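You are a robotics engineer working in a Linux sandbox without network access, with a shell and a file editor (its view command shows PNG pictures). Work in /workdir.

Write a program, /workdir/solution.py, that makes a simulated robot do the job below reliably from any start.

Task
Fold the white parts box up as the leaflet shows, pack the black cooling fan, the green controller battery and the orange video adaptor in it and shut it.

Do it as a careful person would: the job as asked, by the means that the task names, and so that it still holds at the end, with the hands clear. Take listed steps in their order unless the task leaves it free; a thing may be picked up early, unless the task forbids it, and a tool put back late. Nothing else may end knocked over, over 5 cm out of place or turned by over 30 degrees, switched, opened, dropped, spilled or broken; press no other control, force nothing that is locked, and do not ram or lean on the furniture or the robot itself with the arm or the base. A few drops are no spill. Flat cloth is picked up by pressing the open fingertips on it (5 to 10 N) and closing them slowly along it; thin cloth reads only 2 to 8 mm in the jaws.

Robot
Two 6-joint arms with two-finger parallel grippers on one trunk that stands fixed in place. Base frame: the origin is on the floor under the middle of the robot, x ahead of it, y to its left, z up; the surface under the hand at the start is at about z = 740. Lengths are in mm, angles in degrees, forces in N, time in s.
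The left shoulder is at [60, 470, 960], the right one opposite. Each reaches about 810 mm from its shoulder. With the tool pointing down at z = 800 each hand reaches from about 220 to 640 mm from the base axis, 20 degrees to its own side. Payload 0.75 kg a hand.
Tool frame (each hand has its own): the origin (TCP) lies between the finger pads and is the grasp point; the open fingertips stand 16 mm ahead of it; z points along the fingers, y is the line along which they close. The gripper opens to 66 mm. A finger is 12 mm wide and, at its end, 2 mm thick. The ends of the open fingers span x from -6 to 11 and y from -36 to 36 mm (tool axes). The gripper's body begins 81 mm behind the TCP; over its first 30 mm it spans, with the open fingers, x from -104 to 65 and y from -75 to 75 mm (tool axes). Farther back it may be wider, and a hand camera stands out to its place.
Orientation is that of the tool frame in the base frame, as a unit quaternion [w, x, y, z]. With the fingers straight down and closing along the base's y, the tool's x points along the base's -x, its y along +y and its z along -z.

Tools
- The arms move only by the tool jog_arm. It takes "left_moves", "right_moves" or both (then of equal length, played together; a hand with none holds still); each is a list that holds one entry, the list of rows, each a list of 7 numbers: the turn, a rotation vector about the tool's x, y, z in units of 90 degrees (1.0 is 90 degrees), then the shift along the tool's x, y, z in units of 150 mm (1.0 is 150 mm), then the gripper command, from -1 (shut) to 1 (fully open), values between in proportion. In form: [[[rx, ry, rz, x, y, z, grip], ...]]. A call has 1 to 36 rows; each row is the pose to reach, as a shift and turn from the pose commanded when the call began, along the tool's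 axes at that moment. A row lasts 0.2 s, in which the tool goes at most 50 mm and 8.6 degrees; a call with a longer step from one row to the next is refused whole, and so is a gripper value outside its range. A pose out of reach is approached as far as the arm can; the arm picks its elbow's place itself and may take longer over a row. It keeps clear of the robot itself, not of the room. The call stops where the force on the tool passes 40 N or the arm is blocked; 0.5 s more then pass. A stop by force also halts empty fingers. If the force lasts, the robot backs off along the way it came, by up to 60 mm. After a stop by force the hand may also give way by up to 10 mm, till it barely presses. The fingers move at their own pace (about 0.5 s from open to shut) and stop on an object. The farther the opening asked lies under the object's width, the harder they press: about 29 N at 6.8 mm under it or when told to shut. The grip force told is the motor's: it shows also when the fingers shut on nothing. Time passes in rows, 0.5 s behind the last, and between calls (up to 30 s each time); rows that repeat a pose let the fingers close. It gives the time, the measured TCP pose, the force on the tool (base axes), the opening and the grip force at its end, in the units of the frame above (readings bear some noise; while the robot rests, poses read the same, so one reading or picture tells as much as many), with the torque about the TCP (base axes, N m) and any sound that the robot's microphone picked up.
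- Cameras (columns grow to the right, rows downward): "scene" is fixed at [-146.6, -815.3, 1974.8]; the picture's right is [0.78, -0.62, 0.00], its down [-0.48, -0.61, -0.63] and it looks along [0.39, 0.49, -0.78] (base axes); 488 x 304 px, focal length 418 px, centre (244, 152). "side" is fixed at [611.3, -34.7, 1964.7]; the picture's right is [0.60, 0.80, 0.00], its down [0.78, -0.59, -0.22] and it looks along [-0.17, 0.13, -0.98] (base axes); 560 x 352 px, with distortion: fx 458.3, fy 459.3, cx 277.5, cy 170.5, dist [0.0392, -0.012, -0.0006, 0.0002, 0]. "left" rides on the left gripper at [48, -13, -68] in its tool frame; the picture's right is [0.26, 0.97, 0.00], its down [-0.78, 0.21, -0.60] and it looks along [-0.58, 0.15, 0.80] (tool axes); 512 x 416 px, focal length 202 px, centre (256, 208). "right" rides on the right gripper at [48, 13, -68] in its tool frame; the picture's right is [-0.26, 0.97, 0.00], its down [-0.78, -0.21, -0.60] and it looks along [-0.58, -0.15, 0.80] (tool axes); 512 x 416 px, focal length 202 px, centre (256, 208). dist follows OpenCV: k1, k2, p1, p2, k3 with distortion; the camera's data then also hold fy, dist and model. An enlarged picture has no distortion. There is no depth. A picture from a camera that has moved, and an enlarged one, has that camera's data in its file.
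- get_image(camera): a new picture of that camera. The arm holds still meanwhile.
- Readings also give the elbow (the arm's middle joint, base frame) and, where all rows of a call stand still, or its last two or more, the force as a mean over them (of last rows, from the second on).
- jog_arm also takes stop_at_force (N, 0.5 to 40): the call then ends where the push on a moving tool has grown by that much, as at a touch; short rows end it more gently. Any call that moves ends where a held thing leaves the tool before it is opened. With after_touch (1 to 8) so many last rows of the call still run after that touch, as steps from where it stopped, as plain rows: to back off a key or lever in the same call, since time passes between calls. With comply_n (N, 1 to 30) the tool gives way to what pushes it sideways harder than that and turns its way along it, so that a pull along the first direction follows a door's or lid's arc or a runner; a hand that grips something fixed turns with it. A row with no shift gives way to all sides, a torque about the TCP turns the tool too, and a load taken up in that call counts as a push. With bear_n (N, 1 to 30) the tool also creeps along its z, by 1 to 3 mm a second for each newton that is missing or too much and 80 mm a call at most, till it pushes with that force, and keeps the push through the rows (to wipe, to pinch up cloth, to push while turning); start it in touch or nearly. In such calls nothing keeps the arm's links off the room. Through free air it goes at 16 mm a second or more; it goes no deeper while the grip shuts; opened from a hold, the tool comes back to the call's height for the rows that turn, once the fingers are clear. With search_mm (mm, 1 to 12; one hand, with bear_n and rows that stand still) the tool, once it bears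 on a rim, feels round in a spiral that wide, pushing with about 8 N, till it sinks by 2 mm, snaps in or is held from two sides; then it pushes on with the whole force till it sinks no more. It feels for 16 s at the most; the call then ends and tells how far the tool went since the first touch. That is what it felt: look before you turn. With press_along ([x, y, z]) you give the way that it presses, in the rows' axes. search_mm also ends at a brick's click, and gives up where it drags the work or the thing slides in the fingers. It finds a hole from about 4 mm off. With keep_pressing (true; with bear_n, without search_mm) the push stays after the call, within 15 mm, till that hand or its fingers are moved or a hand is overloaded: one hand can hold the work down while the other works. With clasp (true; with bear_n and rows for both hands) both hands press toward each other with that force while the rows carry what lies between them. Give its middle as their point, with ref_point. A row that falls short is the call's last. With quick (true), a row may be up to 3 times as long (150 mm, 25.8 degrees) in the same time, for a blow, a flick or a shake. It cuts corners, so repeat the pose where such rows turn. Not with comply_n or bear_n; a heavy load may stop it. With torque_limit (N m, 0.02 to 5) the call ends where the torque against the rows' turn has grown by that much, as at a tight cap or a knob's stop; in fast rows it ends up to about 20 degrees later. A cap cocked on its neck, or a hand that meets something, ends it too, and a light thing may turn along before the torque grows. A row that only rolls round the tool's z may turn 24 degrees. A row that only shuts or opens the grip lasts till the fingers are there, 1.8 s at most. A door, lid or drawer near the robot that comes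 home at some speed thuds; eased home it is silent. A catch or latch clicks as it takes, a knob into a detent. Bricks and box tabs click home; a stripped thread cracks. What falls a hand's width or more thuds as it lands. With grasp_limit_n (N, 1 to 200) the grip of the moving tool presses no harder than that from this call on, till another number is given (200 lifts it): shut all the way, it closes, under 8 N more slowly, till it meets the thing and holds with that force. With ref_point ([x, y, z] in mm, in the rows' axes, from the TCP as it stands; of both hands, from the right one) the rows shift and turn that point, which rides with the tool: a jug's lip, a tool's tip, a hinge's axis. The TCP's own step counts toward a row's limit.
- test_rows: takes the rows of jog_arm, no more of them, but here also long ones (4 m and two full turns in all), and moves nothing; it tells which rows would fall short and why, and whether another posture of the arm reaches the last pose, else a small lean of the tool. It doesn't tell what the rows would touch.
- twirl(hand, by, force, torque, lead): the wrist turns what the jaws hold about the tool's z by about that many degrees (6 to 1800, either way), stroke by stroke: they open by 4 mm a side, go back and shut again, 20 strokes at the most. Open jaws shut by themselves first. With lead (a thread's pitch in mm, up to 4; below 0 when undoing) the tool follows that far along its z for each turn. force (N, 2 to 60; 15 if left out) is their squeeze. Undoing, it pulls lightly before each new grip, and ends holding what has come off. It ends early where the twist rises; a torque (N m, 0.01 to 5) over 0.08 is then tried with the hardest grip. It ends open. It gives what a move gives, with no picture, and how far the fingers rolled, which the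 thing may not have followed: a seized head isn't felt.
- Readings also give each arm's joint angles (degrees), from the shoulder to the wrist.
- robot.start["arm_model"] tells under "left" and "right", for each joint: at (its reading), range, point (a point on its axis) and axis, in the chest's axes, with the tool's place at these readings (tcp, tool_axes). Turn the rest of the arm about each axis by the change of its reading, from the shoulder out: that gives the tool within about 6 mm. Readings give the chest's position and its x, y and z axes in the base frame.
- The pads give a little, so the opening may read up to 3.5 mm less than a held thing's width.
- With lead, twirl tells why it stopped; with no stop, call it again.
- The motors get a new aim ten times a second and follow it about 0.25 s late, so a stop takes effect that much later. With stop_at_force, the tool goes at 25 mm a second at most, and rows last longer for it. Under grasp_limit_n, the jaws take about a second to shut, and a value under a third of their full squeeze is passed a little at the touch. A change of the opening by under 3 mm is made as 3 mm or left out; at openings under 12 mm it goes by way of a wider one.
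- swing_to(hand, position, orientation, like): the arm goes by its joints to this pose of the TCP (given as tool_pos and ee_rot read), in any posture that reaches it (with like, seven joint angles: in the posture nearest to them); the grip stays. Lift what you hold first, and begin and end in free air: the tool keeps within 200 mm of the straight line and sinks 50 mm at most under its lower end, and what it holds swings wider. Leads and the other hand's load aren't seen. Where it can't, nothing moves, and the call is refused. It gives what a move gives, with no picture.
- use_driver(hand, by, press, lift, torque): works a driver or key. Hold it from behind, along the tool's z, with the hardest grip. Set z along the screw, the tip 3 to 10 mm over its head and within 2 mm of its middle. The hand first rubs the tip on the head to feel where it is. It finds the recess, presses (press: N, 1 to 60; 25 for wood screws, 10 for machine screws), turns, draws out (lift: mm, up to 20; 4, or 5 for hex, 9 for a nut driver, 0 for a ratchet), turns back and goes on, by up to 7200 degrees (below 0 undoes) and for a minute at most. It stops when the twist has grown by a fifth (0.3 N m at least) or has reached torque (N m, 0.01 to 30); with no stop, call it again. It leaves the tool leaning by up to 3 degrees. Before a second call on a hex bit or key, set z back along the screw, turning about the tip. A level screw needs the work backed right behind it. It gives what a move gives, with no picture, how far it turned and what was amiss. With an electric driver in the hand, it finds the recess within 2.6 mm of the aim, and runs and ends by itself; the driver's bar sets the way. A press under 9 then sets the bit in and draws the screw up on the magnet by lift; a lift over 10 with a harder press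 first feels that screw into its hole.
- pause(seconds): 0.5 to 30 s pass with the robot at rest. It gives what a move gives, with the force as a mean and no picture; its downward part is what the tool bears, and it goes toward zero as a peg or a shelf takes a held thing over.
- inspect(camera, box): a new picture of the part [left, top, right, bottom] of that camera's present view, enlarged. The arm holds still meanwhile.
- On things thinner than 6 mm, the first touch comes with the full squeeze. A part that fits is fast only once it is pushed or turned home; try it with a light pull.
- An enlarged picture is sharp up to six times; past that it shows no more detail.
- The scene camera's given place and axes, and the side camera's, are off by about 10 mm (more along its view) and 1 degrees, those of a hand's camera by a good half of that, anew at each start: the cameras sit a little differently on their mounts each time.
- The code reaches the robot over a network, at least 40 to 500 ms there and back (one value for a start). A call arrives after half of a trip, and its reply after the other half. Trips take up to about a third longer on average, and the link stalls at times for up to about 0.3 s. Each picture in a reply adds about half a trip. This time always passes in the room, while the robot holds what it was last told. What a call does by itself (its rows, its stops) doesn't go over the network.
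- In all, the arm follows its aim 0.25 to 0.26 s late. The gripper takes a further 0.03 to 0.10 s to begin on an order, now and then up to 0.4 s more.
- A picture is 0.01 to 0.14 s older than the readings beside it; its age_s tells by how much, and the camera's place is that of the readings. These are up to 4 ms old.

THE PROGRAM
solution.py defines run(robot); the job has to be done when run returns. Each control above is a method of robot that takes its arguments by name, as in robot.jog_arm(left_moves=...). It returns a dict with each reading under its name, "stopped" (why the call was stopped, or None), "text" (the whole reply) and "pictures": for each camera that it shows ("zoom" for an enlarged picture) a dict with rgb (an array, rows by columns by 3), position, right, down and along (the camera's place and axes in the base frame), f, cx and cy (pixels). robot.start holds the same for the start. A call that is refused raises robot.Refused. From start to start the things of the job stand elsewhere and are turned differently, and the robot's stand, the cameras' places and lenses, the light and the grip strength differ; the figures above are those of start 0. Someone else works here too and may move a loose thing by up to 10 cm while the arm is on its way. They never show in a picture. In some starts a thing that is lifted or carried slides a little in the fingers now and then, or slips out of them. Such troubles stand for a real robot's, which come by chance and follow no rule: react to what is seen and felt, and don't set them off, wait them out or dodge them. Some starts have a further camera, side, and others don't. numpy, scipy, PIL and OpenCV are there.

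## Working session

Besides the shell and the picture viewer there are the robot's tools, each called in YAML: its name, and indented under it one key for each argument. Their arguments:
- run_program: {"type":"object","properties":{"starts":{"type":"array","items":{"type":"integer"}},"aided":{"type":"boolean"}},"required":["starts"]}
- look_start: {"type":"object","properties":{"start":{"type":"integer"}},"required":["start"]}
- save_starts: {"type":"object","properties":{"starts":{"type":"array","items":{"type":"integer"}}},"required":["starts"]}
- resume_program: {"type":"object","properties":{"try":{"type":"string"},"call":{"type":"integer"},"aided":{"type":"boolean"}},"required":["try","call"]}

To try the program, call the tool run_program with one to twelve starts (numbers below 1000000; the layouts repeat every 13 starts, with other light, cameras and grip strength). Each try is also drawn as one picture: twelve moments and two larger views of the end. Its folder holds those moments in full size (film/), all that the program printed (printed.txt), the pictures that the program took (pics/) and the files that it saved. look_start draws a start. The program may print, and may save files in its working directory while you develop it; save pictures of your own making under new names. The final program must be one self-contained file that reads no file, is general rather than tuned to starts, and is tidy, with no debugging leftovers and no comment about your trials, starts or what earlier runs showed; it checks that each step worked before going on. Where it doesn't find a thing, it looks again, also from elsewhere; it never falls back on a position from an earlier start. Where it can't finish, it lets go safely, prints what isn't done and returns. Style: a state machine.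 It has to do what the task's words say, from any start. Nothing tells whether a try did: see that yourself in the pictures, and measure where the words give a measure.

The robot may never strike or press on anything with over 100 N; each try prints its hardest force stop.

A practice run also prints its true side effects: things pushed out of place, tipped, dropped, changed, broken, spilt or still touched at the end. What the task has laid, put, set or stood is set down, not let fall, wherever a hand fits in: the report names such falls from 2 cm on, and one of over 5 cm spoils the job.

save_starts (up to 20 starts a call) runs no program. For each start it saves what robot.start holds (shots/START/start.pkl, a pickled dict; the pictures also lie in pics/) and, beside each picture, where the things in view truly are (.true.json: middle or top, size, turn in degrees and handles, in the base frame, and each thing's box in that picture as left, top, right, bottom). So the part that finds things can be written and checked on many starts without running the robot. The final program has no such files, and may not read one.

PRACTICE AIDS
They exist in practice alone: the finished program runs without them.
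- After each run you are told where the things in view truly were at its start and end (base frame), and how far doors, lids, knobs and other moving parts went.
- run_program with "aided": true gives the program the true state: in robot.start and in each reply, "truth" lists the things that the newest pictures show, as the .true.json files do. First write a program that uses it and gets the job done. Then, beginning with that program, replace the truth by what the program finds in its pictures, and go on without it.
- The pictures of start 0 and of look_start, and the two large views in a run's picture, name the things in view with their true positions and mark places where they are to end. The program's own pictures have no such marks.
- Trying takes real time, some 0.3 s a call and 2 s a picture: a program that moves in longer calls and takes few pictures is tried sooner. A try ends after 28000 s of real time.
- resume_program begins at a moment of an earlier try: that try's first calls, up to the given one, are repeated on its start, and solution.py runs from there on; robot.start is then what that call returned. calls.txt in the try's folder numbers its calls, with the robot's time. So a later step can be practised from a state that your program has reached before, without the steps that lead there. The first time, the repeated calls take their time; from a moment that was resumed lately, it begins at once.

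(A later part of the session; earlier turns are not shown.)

```bash
cd /workdir && sed -e 's/  */ /g' runs/072_start1/log.txt | tail -32 | cut -c1-200; for n in 069 070 071; do echo == $n; sed -e 's/  */ /g' runs/${n}_start1/log.txt | tail -14 | cut -c1-170; done; sed -e 's/  */ /g' runs/044_start1/log.txt | grep -A6 -m1 "heard: click" | cut -c1-200
```

```text
950s back [89.9, 71.1, 109.0] 9.2 13.5 [2.8 7.9 2.1] tilt -4.4
951s grip [89.9, 71.3, 108.8] 8.8 29.1 [3.2 9.7 9.9] tilt -4.9
952s t [89.8, 73.3, 107.0] 8.5 29.1 [-5.6 -8.8 14.6] tilt -2.0
954s t [90.3, 74.3, 106.0] 8.3 29.0 [-3.4 -6.8 13.5] tilt 0.3
955s t [90.5, 75.1, 105.3] 8.6 28.4 [-4.6 -9.2 14.3] tilt 3.2
956s t [90.5, 75.8, 104.6] 9.0 28.9 [-3.7 -9. 14.2] tilt 5.7
958s held [90.5, 75.8, 104.5] 9.2 29.2 [-4.4 -8.8 13.3] tilt 5.8
962s open [89.6, 74.9, 103.9] 66.1 0.1 [ 5.4 11.9 -4.4] tilt -6.7
966s #479 pressed: [340, 92, 741] 11 top=75 inner=104 | r e[ 1.5 0.4 -1.5] F[-3 -6 12] w0.0 g22.9 || e[-1.2 3.4 -1.3] F[ 1 1 21]
967s 8 [89.8, 74.9, 103.9] 0.0 22.2 [-2.3 -4.4 1.7] tilt 0.1
 !! heard: click, click F[ 0.9 1.3 23.2] [ -5.8 -10.5 15.5]
969s #481 pressed: [342, 93, 741] 12 top=79 inner=100 | r e[ 3.1 3.8 -0.3] F[ -6 -10 16] w0.0 g22.7 || e[-1. 4.3 -1.3] F[ 1 1 23]
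970s 14 [90.5, 79.1, 99.8] 0.0 22.6 [-1.5 -2.2 1.3] tilt -0.6
972s #483 pressed: [343, 93, 741] 12 top=81 inner=98 | r e[ 3.2 4.3 -0.2] F[ -9 -16 23] w0.0 g23.1 || e[-0.5 5.1 -1.7] F[ 2 0 25]
973s 20 [90.5, 81.6, 97.4] 0.0 22.7 [0.5 2.3 0.6] tilt -1.3
976s #485 pressed: [343, 94, 742] 12 front=89 | r e[ -3.8 16.9 -21.3] F[ 0 3 14] w0.0 g22.1 || e[-0.6 4.9 -1.5] F[ 2 -1 24]
977s 26 [89.4, 81.7, 97.3] 0.0 22.1 [-1.9 -4.8 -0.1] tilt -4.8
978s #487 L: [343, 93, 742] 12 | l e[-0.7 4.9 -1.5] F[ 3 1 25] w0.0 g22.8
980s #488 L: [343, 94, 742] 12 | l e[-0.7 0.4 0.1] F[ 0 0 -7] w0.0 g23.3
980s #491 end: [343, 94, 742] 12 side+=89 side-=89 back ear+=67 back ear-=75 front=89 top=82 inner=97
980s saved rolled after call 491
== 069
943s #466 step: [341, 93, 741] 12 front ear+=96 front ear-=96 front=91 top=25 inner=79 | r e[-5.3 5.7 14.3] F[ -9 -23 25] w32.0 g8.5 || e[-1. 4.8 -1.6] F[-1 2 24]
945s #467 step: [341, 93, 741] 12 side-=84 front ear+=92 front ear-=92 top=37 inner=96 | r e[-2.2 6.3 15.5] F[ -6 -18 25] w24.5 g12.1 || e[-0.9 5. -1.6] F[ 2 1 26]
947s #468 step: [341, 93, 741] 12 side-=86 top=45 inner=107 | r e[-1.4 7.5 16.4] F[-6 -7 27] w17.6 g21.4 || e[-0.9 5.1 -1.6] F[ 2 2 22]
948s #469 step: [341, 93, 742] 12 front ear+=90 front ear-=90 top=70 inner=110 | r e[0.1 5.1 7. ] F[ 1 1 11] w9.7 g6.1 || e[-1.1 4.9 -1.4] F[ 0 2 28]
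950s #470 step: [341, 93, 742] 12 t1 back=-2 lid=2 | r e[0.4 4.8 6.5] F[ 1 2 13] w8.6 g28.3 || e[-1. 4.9 -1.4] F[ 0 2 25]
950s saved pinched after call 470
951s #471 step: [341, 93, 742] 12 top=73 inner=107 | r e[0.1 4.7 6.5] F[ 0 -8 12] w8.5 g28.7 || e[-1. 4.9 -1.4] F[ 1 1 26]
952s #472 step: [341, 93, 742] 12 | r e[-0.1 4.8 6.5] F[ 0 -8 12] w8.3 g29.0 || e[-1. 4.9 -1.4] F[ 1 1 26]
953s #473 step: [341, 93, 741] 12 top=75 | r e[0. 4.8 6.2] F[ 0 -8 11] w8.5 g28.7 || e[-1. 4.9 -1.4] F[ 0 2 25]
954s #474 step: [341, 93, 741] 12 side-=89 inner=105 | r e[0.2 4.4 6.2] F[ 0 -9 12] w8.8 g28.6 || e[-1. 4.9 -1.4] F[ 0 1 26]
956s #475 L: [341, 93, 742] 12 | l e[-1.1 4.9 -1.4] F[ 1 1 26] w0.0 g23.1
958s #476 L: [341, 93, 742] 12 side+=88 | l e[ 0.7 -0.5 0.9] F[ 0 0 -7] w0.0 g22.9
958s #479 end: [341, 93, 742] 12 side+=88 side-=88 back ear+=67 back ear-=75 front=90 top=74 inner=105
958s saved rolled after call 479
== 070
942s #465 step: [340, 91, 741] 11 front ear+=90 front ear-=90 front=87 top=62 inner=65 | r e[-4.5 -2.7 -7.1] F[ 0 -2 -1] w40.5 g1.2 || e[-1.4 3.1 -1.5] F[ 0 1 21]
944s #466 step: [340, 91, 741] 11 side-=86 top=64 inner=70 | r e[-6.7 1. -2.7] F[-3 -8 7] w32.2 g2.4 || e[-1.4 3.1 -1.5] F[ 0 1 22]
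946s #467 step: [340, 91, 741] 11 side-=88 front ear+=92 front ear-=92 front=90 top=72 inner=77 | r e[-7.1 1.9 -1.4] F[ -2 -14 9] w25.2 g4.6 || e[-1.4 3.2 -1.5] F[ 0 0 22
948s #468 step: [340, 91, 741] 11 top=78 inner=86 | r e[-6.7 2.5 0.2] F[ -2 -14 10] w17.3 g5.1 || e[-1.4 3.2 -1.5] F[ 0 1 22]
949s #469 step: [340, 91, 741] 11 front ear+=90 front ear-=90 inner=91 | r e[-7.1 4.6 1. ] F[ -2 -13 10] w14.4 g26.3 || e[-1.4 3.3 -1.5] F[ 0 1 24]
951s #470 step: [340, 91, 741] 11 | r e[-7. 4.6 1. ] F[ -2 -13 9] w14.2 g25.4 || e[-1.4 3.3 -1.5] F[ 1 1 22]
951s saved pinched after call 470
952s #471 step: [340, 91, 741] 11 | r e[-6.8 4.5 0.7] F[ -2 -12 8] w14.2 g25.8 || e[-1.4 3.3 -1.5] F[ 0 0 23]
952s #472 step: [340, 91, 741] 11 top=70 inner=103 | r e[-6.9 4. 0.4] F[ -1 -13 7] w12.2 g19.0 || e[-1.4 3.3 -1.5] F[ 1 0 22]
954s #473 step: [340, 91, 741] 11 inner=110 | r e[-6.5 2.1 -0.2] F[ -2 -15 7] w8.3 g28.8 || e[-1.4 3.3 -1.5] F[ 0 1 22]
955s #474 step: [340, 91, 741] 11 top=72 inner=108 | r e[-6.3 1.9 -0.4] F[ -5 -18 8] w8.8 g28.6 || e[-1.4 3.4 -1.5] F[ 0 1 22]
956s #475 step: [340, 91, 742] 11 | r e[-6.1 1.4 0.3] F[ -3 -18 8] w9.4 g29.4 || e[-1.4 3.4 -1.5] F[ 1 2 22]
957s #476 step: [340, 91, 743] 11 t1 top=74 inner=106 | r e[-5.5 1.6 2.4] F[ -6 -21 10] w10.4 g29.4 || e[-1.3 3.6 -1.3] F[ 1 1 23]
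 !! stopped in row 2 (left hand): the force on the tool passed its limit at 40 N (the readings are from after the stop); the F[-2.6 2.8 1.3] [ 0.1 0. -0.7]
== 071
940s #464 step: [340, 91, 741] 11 front ear+=91 front ear-=91 top=52 inner=64 | r e[-4. -1.6 -4.9] F[-3 -3 1] w41.9 g0.7 || e[-1.3 3.1 -1.5] F[-1 1 22]
942s #465 step: [340, 91, 741] 11 side-=86 top=64 inner=71 | r e[-5.5 0.9 -2.4] F[ -3 -11 6] w30.6 g2.4 || e[-1.3 3.1 -1.5] F[ 0 0 21]
944s #466 step: [340, 91, 741] 11 side-=88 front=91 top=75 inner=78 | r e[-6. 2.3 -1.9] F[ -1 -12 5] w22.0 g3.6 || e[-1.4 3.2 -1.5] F[ 0 1 23]
946s #467 step: [340, 91, 741] 11 top=78 inner=87 | r e[-6.5 4.2 0.6] F[3 2 9] w16.2 g16.8 || e[-1.3 3.2 -1.5] F[ 0 0 20]
947s #468 step: [340, 91, 741] 11 top=72 inner=97 | r e[-5.9 5. 1.6] F[1 5 7] w13.7 g20.5 || e[-1.3 3.4 -1.5] F[ 0 0 22]
948s #469 step: [340, 92, 741] 11 inner=109 | r e[-4.4 2.3 1.2] F[2 7 1] w8.5 g22.4 || e[-1.2 3.4 -1.3] F[-1 0 24]
948s saved pinched after call 469
950s #470 step: [340, 92, 741] 11 | r e[-4.4 2.3 1.2] F[2 9 2] w8.6 g12.7 || e[-1.2 3.4 -1.3] F[ 1 0 22]
953s time_s: 953.3 left_tool_pos: [310.7, 251.9, 759.5] left_ee_rot: [-0.007, -0.015, 1.0, 0.008] left_force: [0.4, 1.4, 21.6] left_mean force: [0.59, 1.04, 21.76] left_t
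953s #471 pressed: [341, 92, 741] 12 inner=107 | r e[ 2. 4.3 -16. ] F[ -8 -12 24] w8.8 g10.5 || e[-1.1 3.7 -1.4] F[ 0 1 22]
957s #473 open: [334, 95, 781] 10 t21 front ear+=89 front ear-=89 front=87 top=48 inner=100 back=5 lid=16 | r e[-8.7 7. -4.8] F[ 3 10 -13] w56.5 g3.8 || e[-2.9 1.3 -1.1] 
961s time_s: 961.4 left_tool_pos: [309.0, 247.7, 759.4] left_ee_rot: [-0.007, -0.014, 1.0, 0.006] left_force: [-0.6, -1.7, 20.5] left_mean force: [-0.89, -2.06, 20.21] le
961s #475 pressed: [336, 85, 741] 10 side-=86 top=44 inner=103 | r e[ -7.1 5.6 -46.1] F[-6 -5 14] w29.2 g28.8 || e[-2.8 -0.5 -1.5] F[-1 -2 20]
 !! stopped in row 4 (right hand): the force on the tool passed its limit at 40 N (the readings are from after the stop); th F[-2.1 2.9 3.9] [ 1. 2.9 -3. ]
 !! heard: click, click
 !! stopped in row 4 (right hand): the held thing left the tool; the commanded pose is now the measured one
```

```bash
cd /workdir && cat tmp/dry.py | head -120; cat tmp/ed.py
```

```text
import glob,os,sys,json,pickle,time,traceback
os.chdir('/workdir/tmp')
exec(''.join(open(f).read() for f in sorted(glob.glob('/workdir/src/[a-w]_*.py'))))
np.set_printoptions(precision=0,suppress=True,linewidth=200)
NAMES={'fan':'black cooling fan','battery':'green controller battery','adaptor':'orange video adaptor'}
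LAY={0:((400,-43,25),(548,32,-80),(495,-71,175))}
OUT=[]
class Fake:
    class Refused(Exception): pass
    def __init__(s,n): s.start=pickle.load(open(f'/workdir/shots/{n}/start.pkl','rb'))
def play(rig,path,**k):
    a=path.arm; o=rig.other(a)
    for q,g,p in path.rows[::2]:
        d=gap(a.spheres(q,g),o.spheres(o.goal_q,o.grip))
        if d<0: OUT.append(f'ARMGAP{d:.0f}'); break
    if path.rows: a.q,a.grip,a.push=path.rows[-1]; a.goal_q=a.q; a.opening=a.grip if a.grip>0 else getattr(rig,'width',2); rig.rows+=len(path.rows); a.force=-a.push; a.command=a.true.pose(a.q)
Rig.play=play; Rig.call=lambda *a,**k:None; Rig.restate=lambda *a:None; Rig.rows=0
Rig.view=lambda rig,arm:arm.foreseen(arm.q)
Rig.note=lambda rig,*a:OUT.append(' '.join(map(str,a))) if a[0]=='MISHAP' else None
def log(rig,tag,arm=None):
    if tag.startswith('---'): OUT.append(tag[4:].replace('left','L').replace('right','R'))
Rig.log=log; Rig.slip=lambda *a:None
def scoop(rig,arm,c,*a): rig.result=(c.name,54 if c.name!='flap' else 36); rig.go(arm,c.at(10,75),c.axes(15))
def fold_over(rig,arm,c,goal,*a): rig.result=(c.name,0.66*(goal-14)); rig.go(arm,c.at(10,75),c.axes(15))
def fit_box(view,box,doubts,*a):
    b=box.placed(*box.place); r=RIG.__dict__.pop('result',None)
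    if r: b.fold(*r)
    f=Fit.__new__(Fit); f.box,f.count,f.share=b,200,0.9; f.shows=lambda n:True; return f
recognise_box=fit_box
def vagueness(view,box,doubts): return 0
def note_items(rig,view): return list(THINGS)
def press(rig,*a): rig.clicks=2
_carry=carry
def carry(rig,name,*a): rig.width=THINGS[name][1]; _carry(rig,name,*a); rig.width=2
_slide=slide_box
def slide_box(rig,hold,place): OUT.append(f"[{hold.arm.name[0].upper()}{'pinch' if hold.how is None else 'push'} {place}]"); _slide(rig,hold,place)
def one(n):
    global RIG
    OUT.clear(); job=Job(Fake(n)); RIG=rig=job.rig; T={}; t0=time.time()
    for f in glob.glob(f'/workdir/shots/{n}/pics/*.true.json'): T.update({t['name']:t for t in json.load(open(f))['things']})
    t=T['white parts box']; rig.box=Box(*t['centre'][:2],t['yaw']); rig.items={k:Item(k,*T[v]['centre'][:2],T[v]['yaw']) for k,v in NAMES.items()}
    for a in rig.arms: a.open_view.usable[:]=1; a.open_view.slope[:]=0
    rig.far_limit=max(620,rig.box.spheres()[:,0].max()+12,*[i.middle[0]+30 for i in rig.items.values()])
    for a in reversed(rig.arms): rig.park(a)
    job.state=job.gather
    try:
        while job.state and job.mishaps<3: job.step()
        OUT.append('DONE' if not job.state else 'STUCK '+job.state.__name__)
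    except Hopeless as e: OUT.append(f'HOPELESS {e}')
    except Exception: OUT.append(traceback.format_exc()[-700:])
    o=[x for i,x in enumerate(OUT) if VERB or not re.match(r'(side|front|back|inner|wing|flap)',x)]
    return f'{n}: {time.time()-t0:.0f}s '+'; '.join(o)
VERB=os.environ.get('V')
if __name__=='__main__':
    from multiprocessing import Pool
    with Pool(2) as p:
        for r in p.imap(one,[int(a) for a in sys.argv[1:]] or range(13)): print(r,flush=True)
def sub(f,a,b,n=1):
    f='/workdir/'+f; s=open(f).read(); assert a in s,(f,a); open(f,'w').write(s.replace(a,b,n))
def between(f,a,b,new):
    f='/workdir/'+f; s=open(f).read(); i=s.index(a); j=s.index(b,i) if b else len(s); open(f,'w').write(s[:i]+new+s[j:])
```

```bash
cd /workdir && ls && wc -l src/*.py && cat dev/mk.sh && ls dev tmp | head -120
```

```text
__pycache__
cal
dev
old
pics
runs
shots
solution.py
src
start0
tmp
   160 src/a_geom.py
   197 src/b_box.py
   315 src/c_vision.py
   301 src/d_arm.py
    84 src/d_look.py
   122 src/e_calib.py
   249 src/f_stage.py
   222 src/g_fold.py
    65 src/h_ears.py
   146 src/i_front.py
   132 src/j_lid.py
   179 src/k_pack.py
   176 src/m_main.py
   117 src/x_dev.py
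  2465 total
#!/bin/bash
cd /workdir; cat src/[a-x]_*.py "$@" > solution.py; python3 -m py_compile solution.py
dev:
body.py
dry.py
e1.py
e10.py
e11.py
e12.py
e2.py
e3.py
e4.py
e5.py
e6.py
e7.py
e8.py
e9.py
f1.py
f10.py
f11.py
f12.py
f13.py
f14.py
f15.py
f16.py
f2.py
f3.py
f4.py
f5.py
f6.py
f7.py
f8.py
f9.py
g1.py
g2.py
kin.py
lib.py
mk.sh
model.py
none.py
r1.py
rl.py

tmp:
a.py
b_box_old.py
bd.py
c.py
c_vision_old.py
cal.py
chk.py
dry
dry.py
e.py
ed.py
f0.png
f1.png
f10.png
f11.png
f2.png
f3.png
f4.png
f5.png
f6.png
f7.png
f8.png
f9.png
fing.py
fr.py
fr2.py
g_fold_old.py
g_fold_v2.py
geo.py
i_front_onearm.py
k.py
l.sh
last.sh
log.txt
m.png
m2.png
mont.py
off.py
ov.png
ov.py
pnp.py
rec.pkl
rect.py
rect0.png
soft.py
soft2.py
survey.pkl
survey.py
t.py
t1.py
t10.py
t11.py
t12.py
t13.py
t14.py
t2.py
t3.py
t4.py
t5.py
t6.py
t7.py
t8.py
t9.py
tab.py
top.py
v.py
```

```bash
cd /workdir && cat src/a_geom.py src/b_box.py
```

```text
import collections
import contextlib
import copy
import itertools
import re

import cv2
import numpy as np
from scipy.ndimage import map_coordinates
from scipy.optimize import least_squares
from scipy.spatial.transform import Rotation

# ---------------------------------------------------------------- geometry (mm, degrees, N)

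X, Y, Z = np.eye(3)
TABLE = 740.0


def vec(*values):
    return np.array(values, float)


def unit(v):
    v = np.asarray(v, float)
    return v / np.linalg.norm(v, axis=-1, keepdims=True)


def sin(angle):
    return np.sin(np.radians(angle))


def cos(angle):
    return np.cos(np.radians(angle))


def wrap(angle, period=360.0):
    return (angle + period / 2) % period - period / 2


def rot(axis, angle):
    x, y, z = unit(axis)
    k = np.array([[0, -z, y], [z, 0, -x], [-y, x, 0]])
    return np.eye(3) + sin(angle) * k + (1 - cos(angle)) * (k @ k)


def rotvec(R):
    return np.degrees(Rotation.from_matrix(R).as_rotvec())


def from_rotvec(v):
    return Rotation.from_rotvec(np.radians(v)).as_matrix()


def from_quat(q):
    return Rotation.from_quat([q[1], q[2], q[3], q[0]]).as_matrix()


def to_quat(R):
    return np.roll(Rotation.from_matrix(R).as_quat(), 1).tolist()


def orthonormal(M):
    u, _, vt = np.linalg.svd(M)
    return u @ vt


def frame(z, y):
    """The axes of a tool whose fingers point along z and close along y."""
    z = unit(z)
    y = unit(y - z * np.dot(y, z))
    return np.column_stack([np.cross(y, z), y, z])


class Failed(Exception):
    """A step did not work."""


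class Stopped(Failed):
    """The robot ended a move because it met too much force."""


class Unreachable(Failed):
    """The arm cannot get there; nothing has moved."""


class Hopeless(Failed):
    """A step has failed too often."""


class Chain:
    """Kinematics of one arm, from the robot's own model of it."""
    JOINTS = [0, 1, 3, 4, 5, 6]

    def __init__(self, model, chest):
        self.zero = np.array(model['at'], float)[self.JOINTS]
        self.range = np.array(model['range'], float)[self.JOINTS]
        self.points = np.array(model['point'])[self.JOINTS] + chest
        self.axes = unit(np.array(model['axis'])[self.JOINTS])
        self.tcp = np.array(model['tcp']) + chest
        self.tool = orthonormal(np.array(model['tool_axes']).T)
        self.offsets, self.upright = np.zeros(6), self.links(np.zeros(6))

    def corrected(self, error):
        """The arm as it truly is. error: joint offsets, shift and turn of the base, shift and turn of the tool."""
        new, turn, shoulder = copy.copy(self), from_rotvec(error[9:12]), self.points[1]
        new.zero, new.offsets = self.zero - error[:6], error[:6]
        new.points = (self.points - shoulder) @ turn.T + shoulder + error[6:9]
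        new.axes = self.axes @ turn.T
        new.tcp = turn @ (self.tcp + self.tool @ error[12:15] - shoulder) + shoulder + error[6:9]
        new.tool = turn @ self.tool @ from_rotvec(error[15:18])
        return new

    def links(self, q):
        """The tool's pose, and the place and axis of each joint."""
        R, t, points, axes = np.eye(3), np.zeros(3), [], []
        for point, axis, angle in zip(self.points, self.axes, q - self.zero):
            points.append(R @ point + t)
            axes.append(R @ axis)
            turn = rot(axis, angle)
            t, R = t + R @ (point - turn @ point), R @ turn
        return R @ self.tcp + t, R @ self.tool, np.array(points), np.array(axes)

    def pose(self, q):
        return self.links(q)[:2]

    def solve(self, p, R, q):
        """The joint angles near q for a pose, and by how much they miss it."""
        q = np.array(q, float)
        for _ in range(40):
            here, axes_here, points, axes = self.links(q)
            miss = np.r_[p - here, 3 * rotvec(R @ axes_here.T)]
            if np.abs(miss).max() < 0.01:
                break
            J = np.vstack([np.radians(np.cross(axes, here - points).T), 3 * axes.T])
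            step = np.linalg.solve(J.T @ J + 1e-3 * np.eye(6), J.T @ miss)
            q += step * min(1, 15 / np.abs(step).max())
        return q, np.abs(miss).max()

    def estimate(self, p, R, longest=np.inf):
        """Nearly the joint angles for each of many poses, with the elbow up (nan where the wrist would be too far
        from the shoulder)."""
        tcp, tool, joints, axes = self.upright
        upper = joints[2] - joints[1]
        a, b = np.linalg.norm(upper), np.linalg.norm(joints[4] - joints[2])
        wrist = p - np.linalg.norm(tcp - joints[4]) * R[..., 2] - joints[1]
        span = np.linalg.norm(wrist, axis=-1)
        heading, lean = np.arctan2(wrist[..., 1], wrist[..., 0]), np.arccos(wrist[..., 2] / span)
        shoulder = lean - np.arccos(np.clip((a * a + span ** 2 - b * b) / (2 * a * span), -1, 1))
        shoulder -= np.arctan2(upper[0], upper[2])
        forearm = lean + np.arccos(np.clip((b * b + span ** 2 - a * a) / (2 * b * span), -1, 1))
        turn = Rotation.from_euler('ZY', np.c_[heading.ravel(), forearm.ravel()]).as_matrix()
        M = (turn.transpose(0, 2, 1) @ R.reshape(-1, 3, 3) @ tool.T).reshape(R.shape)
        q = np.stack([heading, shoulder, forearm - shoulder, np.arctan2(M[..., 1, 2], M[..., 0, 2]),
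                      np.arccos(np.clip(M[..., 2, 2], -1, 1)), np.arctan2(M[..., 2, 1], -M[..., 2, 0])], -1)
        q = wrap(np.degrees(q) * np.sign(axes.sum(1)) - self.offsets)
        return np.where(span[..., None] < min(a + b, longest), q, np.nan)

    def margin(self, q):
        return np.nan_to_num(np.minimum(q - self.range[:, 0], self.range[:, 1] - q).min(-1), nan=-90)


# ---------------------------------------------------------------- the box

CARD = 2.8


def mirrored(outline):
    return [(-u, v) for u, v in reversed(outline)]


def symmetric(outline):
    return outline + mirrored(outline)


SIDE = [(86.5, -73.2), (131, -73.2), (131, 73.2), (86.5, 73.2)]
FRONT_EAR = [(89, -73.2), (89, -131.3), (119, -131.3), (129, -113), (129, -73.2)]
BACK_EAR = [(129, 73.2), (129, 106.5), (118, 125.6), (89, 125.6), (89, 73.2)]
WING = [(81.7, 129), (91, 133.5), (100, 142), (110, 155), (118.8, 169), (118.8, 244), (81.7, 257.3)]
SLOT = [(29.7, -72.5), (29.7, -67.5), (66.5, -67.5), (66.5, -72.5)]

# The flat blank in the floor's axes (u across, v toward the lid).
# name: the panel it hangs on, the middle of the crease, the way from there onto it, the outline
PANELS = {
    'floor': (None, (0, 0), (0, 1), symmetric([(86.5, -76.6), (86.5, 76.6)])),
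    'side+': ('floor', (86.5, 0), (1, 0), SIDE),
    'side-': ('floor', (-86.5, 0), (-1, 0), mirrored(SIDE)),
    'front ear+': ('side+', (109, -73.2), (0, -1), FRONT_EAR),
    'front ear-': ('side-', (-109, -73.2), (0, -1), mirrored(FRONT_EAR)),
    'back ear+': ('side+', (109, 73.2), (0, 1), BACK_EAR),
    'back ear-': ('side-', (-109, 73.2), (0, 1), mirrored(BACK_EAR)),
    'front': ('floor', (0, -76.6), (0, -1), symmetric([(86.5, -121.7), (86.5, -76.6)])),
    'top': ('front', (0, -121.7), (0, -1), symmetric([(83.5, -128.4), (83.5, -121.7)])),
    'inner': ('top', (0, -128.4), (0, -1),
              symmetric([(31, -171), (31.5, -174), (64, -174), (64.5, -171), (80.4, -171), (83.5, -128.4)])),
    'back': ('floor', (0, 76.6), (0, 1), symmetric([(86, 76.6), (86, 121.7)])),
    'lid': ('back', (0, 121.7), (0, 1), symmetric([(81.7, 121.7), (81.7, 264.8)])),
    'wing+': ('lid', (81.7, 203), (1, 0), WING),
    'wing-': ('lid', (-81.7, 203), (-1, 0), mirrored(WING)),
    'flap': ('lid', (0, 264.8), (0, 1), symmetric([(77, 264.8), (65.5, 301.3)])),
}


def ancestry(name):
    return [name] + ancestry(PANELS[name][0]) if name else []


def outline_samples(name, step=4.0):
    """Points along a panel's outline: place, outward normal, and whether the card is cut there."""
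    shapes = [np.float32(panel[3]) for panel in PANELS.values()]
    _, crease, way, outline = PANELS[name]
    rows = []
    for loop in [outline] + ([SLOT, mirrored(SLOT)] if name == 'floor' else []):
        for a, b in zip(np.array(loop, float), np.roll(loop, -1, axis=0)):
            normal, count = unit(b - a)[::-1] * (1, -1), int(np.linalg.norm(b - a) // step)
            for point in a + (b - a) * (np.arange(count)[:, None] + 0.5) / count:
                beyond = tuple(map(float, point + normal / 2))
                cut = loop is not outline or not any(cv2.pointPolygonTest(s, beyond, False) > 0 for s in shapes)
                if cut or abs(np.dot(point - crease, way)) < 0.1:
                    rows.append([*point, CARD / 2, *normal, 0, cut])
    rows = np.array(rows)
    return rows[:, :3], rows[:, 3:6], rows[:, 6] > 0


def convex(outline):
    """The outward normals of an outline's convex hull, and how far out each side lies."""
    hull = cv2.convexHull(np.float32(outline))[:, 0]
    normals = unit(np.roll(hull, -1, axis=0) - hull)[:, ::-1] * (1, -1)
    return normals, (hull * normals).sum(1)


SAMPLES = {name: outline_samples(name) for name in PANELS}
HULLS = {name: convex(panel[3]) for name, panel in PANELS.items()}
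CREASES = list(PANELS)[1:]
CARRIED = {name: [other for other in PANELS if name in ancestry(other)] for name in PANELS}


class Box:
    """Where the box lies and how far each crease is folded."""

    def __init__(self, x, y, yaw):
        self.middle, self.yaw = vec(x, y, TABLE), yaw
        self.angle = {name: 0.0 for name in PANELS}

    @property
    def axes(self):
        return rot(Z, self.yaw)

    @property
    def place(self):
        return vec(*self.middle[:2], self.yaw)

    def at(self, u, v, height=0.0):
        return self.middle + self.axes @ (u, v, height)

    def local(self, point):
        return (point - self.middle) @ self.axes

    def placed(self, x, y, yaw):
        new = Box(x, y, yaw)
        new.angle = dict(self.angle)
        return new

    def folded(self, name):
        """A crease's angle. The two creases of the wall's narrow top count as one, the inner wall's."""
        return self.angle[name] + self.angle['top'] * (name == 'inner')

    def fold(self, name, angle):
        if name == 'inner':
            self.angle['top'] = np.interp(angle, (0, 60, 76, 100, 178), (0, 3, 10, 42, 79))
        self.angle[name] = angle - self.angle['top'] * (name == 'inner')

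    def frames(self):
        """For each panel, the turn and shift that take its flat coordinates into the room."""
        frames = {'floor': (self.axes, self.middle)}
        for name, (parent, crease, way, _) in list(PANELS.items())[1:]:
            turn, pivot = rot(np.cross((*way, 0), Z), self.angle[name]), vec(*crease, CARD / 2)
            R, t = frames[parent]
            frames[name] = R @ turn, R @ (pivot - turn @ pivot) + t
        return frames

    def spheres(self):
        """The box's outlines as spheres, to keep clear of."""
        points = np.vstack([SAMPLES[name][0][::4] @ R.T + t for name, (R, t) in self.frames().items()])
        return np.c_[points, np.full(len(points), 6.0)]

    def hides(self, eye, points):
        """Which of the points the card hides from the eye."""
        hidden = np.zeros(len(points), bool)
        for name, (R, t) in self.frames().items():
            start, ends = (eye - t) @ R - Z * CARD / 2, (points - t) @ R - Z * CARD / 2
            behind = ends[:, 2] * np.sign(start[2]) < -0.6 * CARD
            hits = start[:2] + (ends[behind] - start)[:, :2] * (start[2] / (start[2] - ends[behind, 2:]))
            hidden[behind] |= (hits @ HULLS[name][0].T - HULLS[name][1]).max(1) < 1.5
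        return hidden

    def edges(self, eye, names=PANELS):
        """The edges of these panels that show from the eye: points, tangents, the way to the darker side, whether
        that way is certain, and the panel of each."""
        parts, frames = [], self.frames()
        for name in names:
            (points, normals, cut), (R, t) = SAMPLES[name], frames[name]
            points, normals = points @ R.T + t, normals @ R.T
            inside = np.sign(R[:, 2] @ (eye - points[0]))
            face, bend = R[:, 2] * inside, np.tan(np.radians(min(self.angle[name], 100) / 2))
            rim_shows = cut & (((eye - points) * normals).sum(1) > 0)
            on_table = cut & (points[:, 2] < TABLE + 2 * CARD) & (abs(face[2]) > 0.98)
            tangents, panel = np.cross(face, normals), np.full(len(cut), name, object)
            near = points + (face - normals * ~cut[:, None] * bend * max(inside, -0.4)) * CARD / 2
            columns = near, tangents, np.where(rim_shows[:, None], normals - face, normals), rim_shows | on_table, panel
            parts.append([column[cut | (self.angle[name] > 35)] for column in columns])
            wide = rim_shows & ((unit(eye - points) * normals).sum(1) > 0.45) & (points[:, 2] > TABLE + 2 * CARD)
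            columns = points - face * CARD / 2, tangents, face + 0 * normals, wide, panel
            parts.append([column[wide] for column in columns])
        columns = [np.concatenate(column) for column in zip(*parts)]
        shown = ~self.hides(eye, columns[0])
        return [column[shown] for column in columns]

    def turning(self, points, owners):
        """For each crease: how far these points, which lie on those panels, move for a degree of folding."""
        frames, moves = self.frames(), []
        for name in CREASES:
            (_, crease, way, _), (R, t) = PANELS[name], frames[PANELS[name][0]]
            swing = np.cross(R @ np.cross((*way, 0), Z), points - (R @ (*crease, CARD / 2) + t))
            moves.append(np.radians(swing) * np.isin(owners, CARRIED[name])[:, None])
        return np.array(moves)


# ---------------------------------------------------------------- the things to pack

HEIGHT = 16.0
THINGS = {  # name: length, width, place in the box (u, v), the most that the hand may lean there
    'battery': (54, 34, (-37, 31), 30),
    'adaptor': (52, 32, (37, 31), 30),
    'fan': (50, 50, (0, -29), 20),
}


class Item:
    """A thing to pack, with its length along the yaw."""

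    def __init__(self, name, x, y, yaw, floor=0.0):
        self.name, self.middle, self.yaw = name, vec(x, y, TABLE + floor), yaw
        self.length, self.width, self.slot, self.most_lean = THINGS[name]
        self.symmetry = 90 if self.length == self.width else 180

    def corners(self):
        half = vec(self.length, self.width) / 2
        points = [(*((half - cut) * signs), z) for signs in itertools.product((-1, 1), repeat=2)
                  for cut in ((0, 2.5), (2.5, 0)) for z in (0, HEIGHT)]
        return self.middle + points @ rot(Z, self.yaw).T

    def spheres(self):
        spots = itertools.product(*(np.linspace(8 - size / 2, size / 2 - 8, 4) for size in (self.length, self.width)))
        return np.array([(*(self.middle + rot(Z, self.yaw) @ (*spot, HEIGHT / 2)), 9.0) for spot in spots])

    def inside(self, box):
        return bool(np.all(np.abs(box.local(self.middle)[:2]) < (75, 62)))
```

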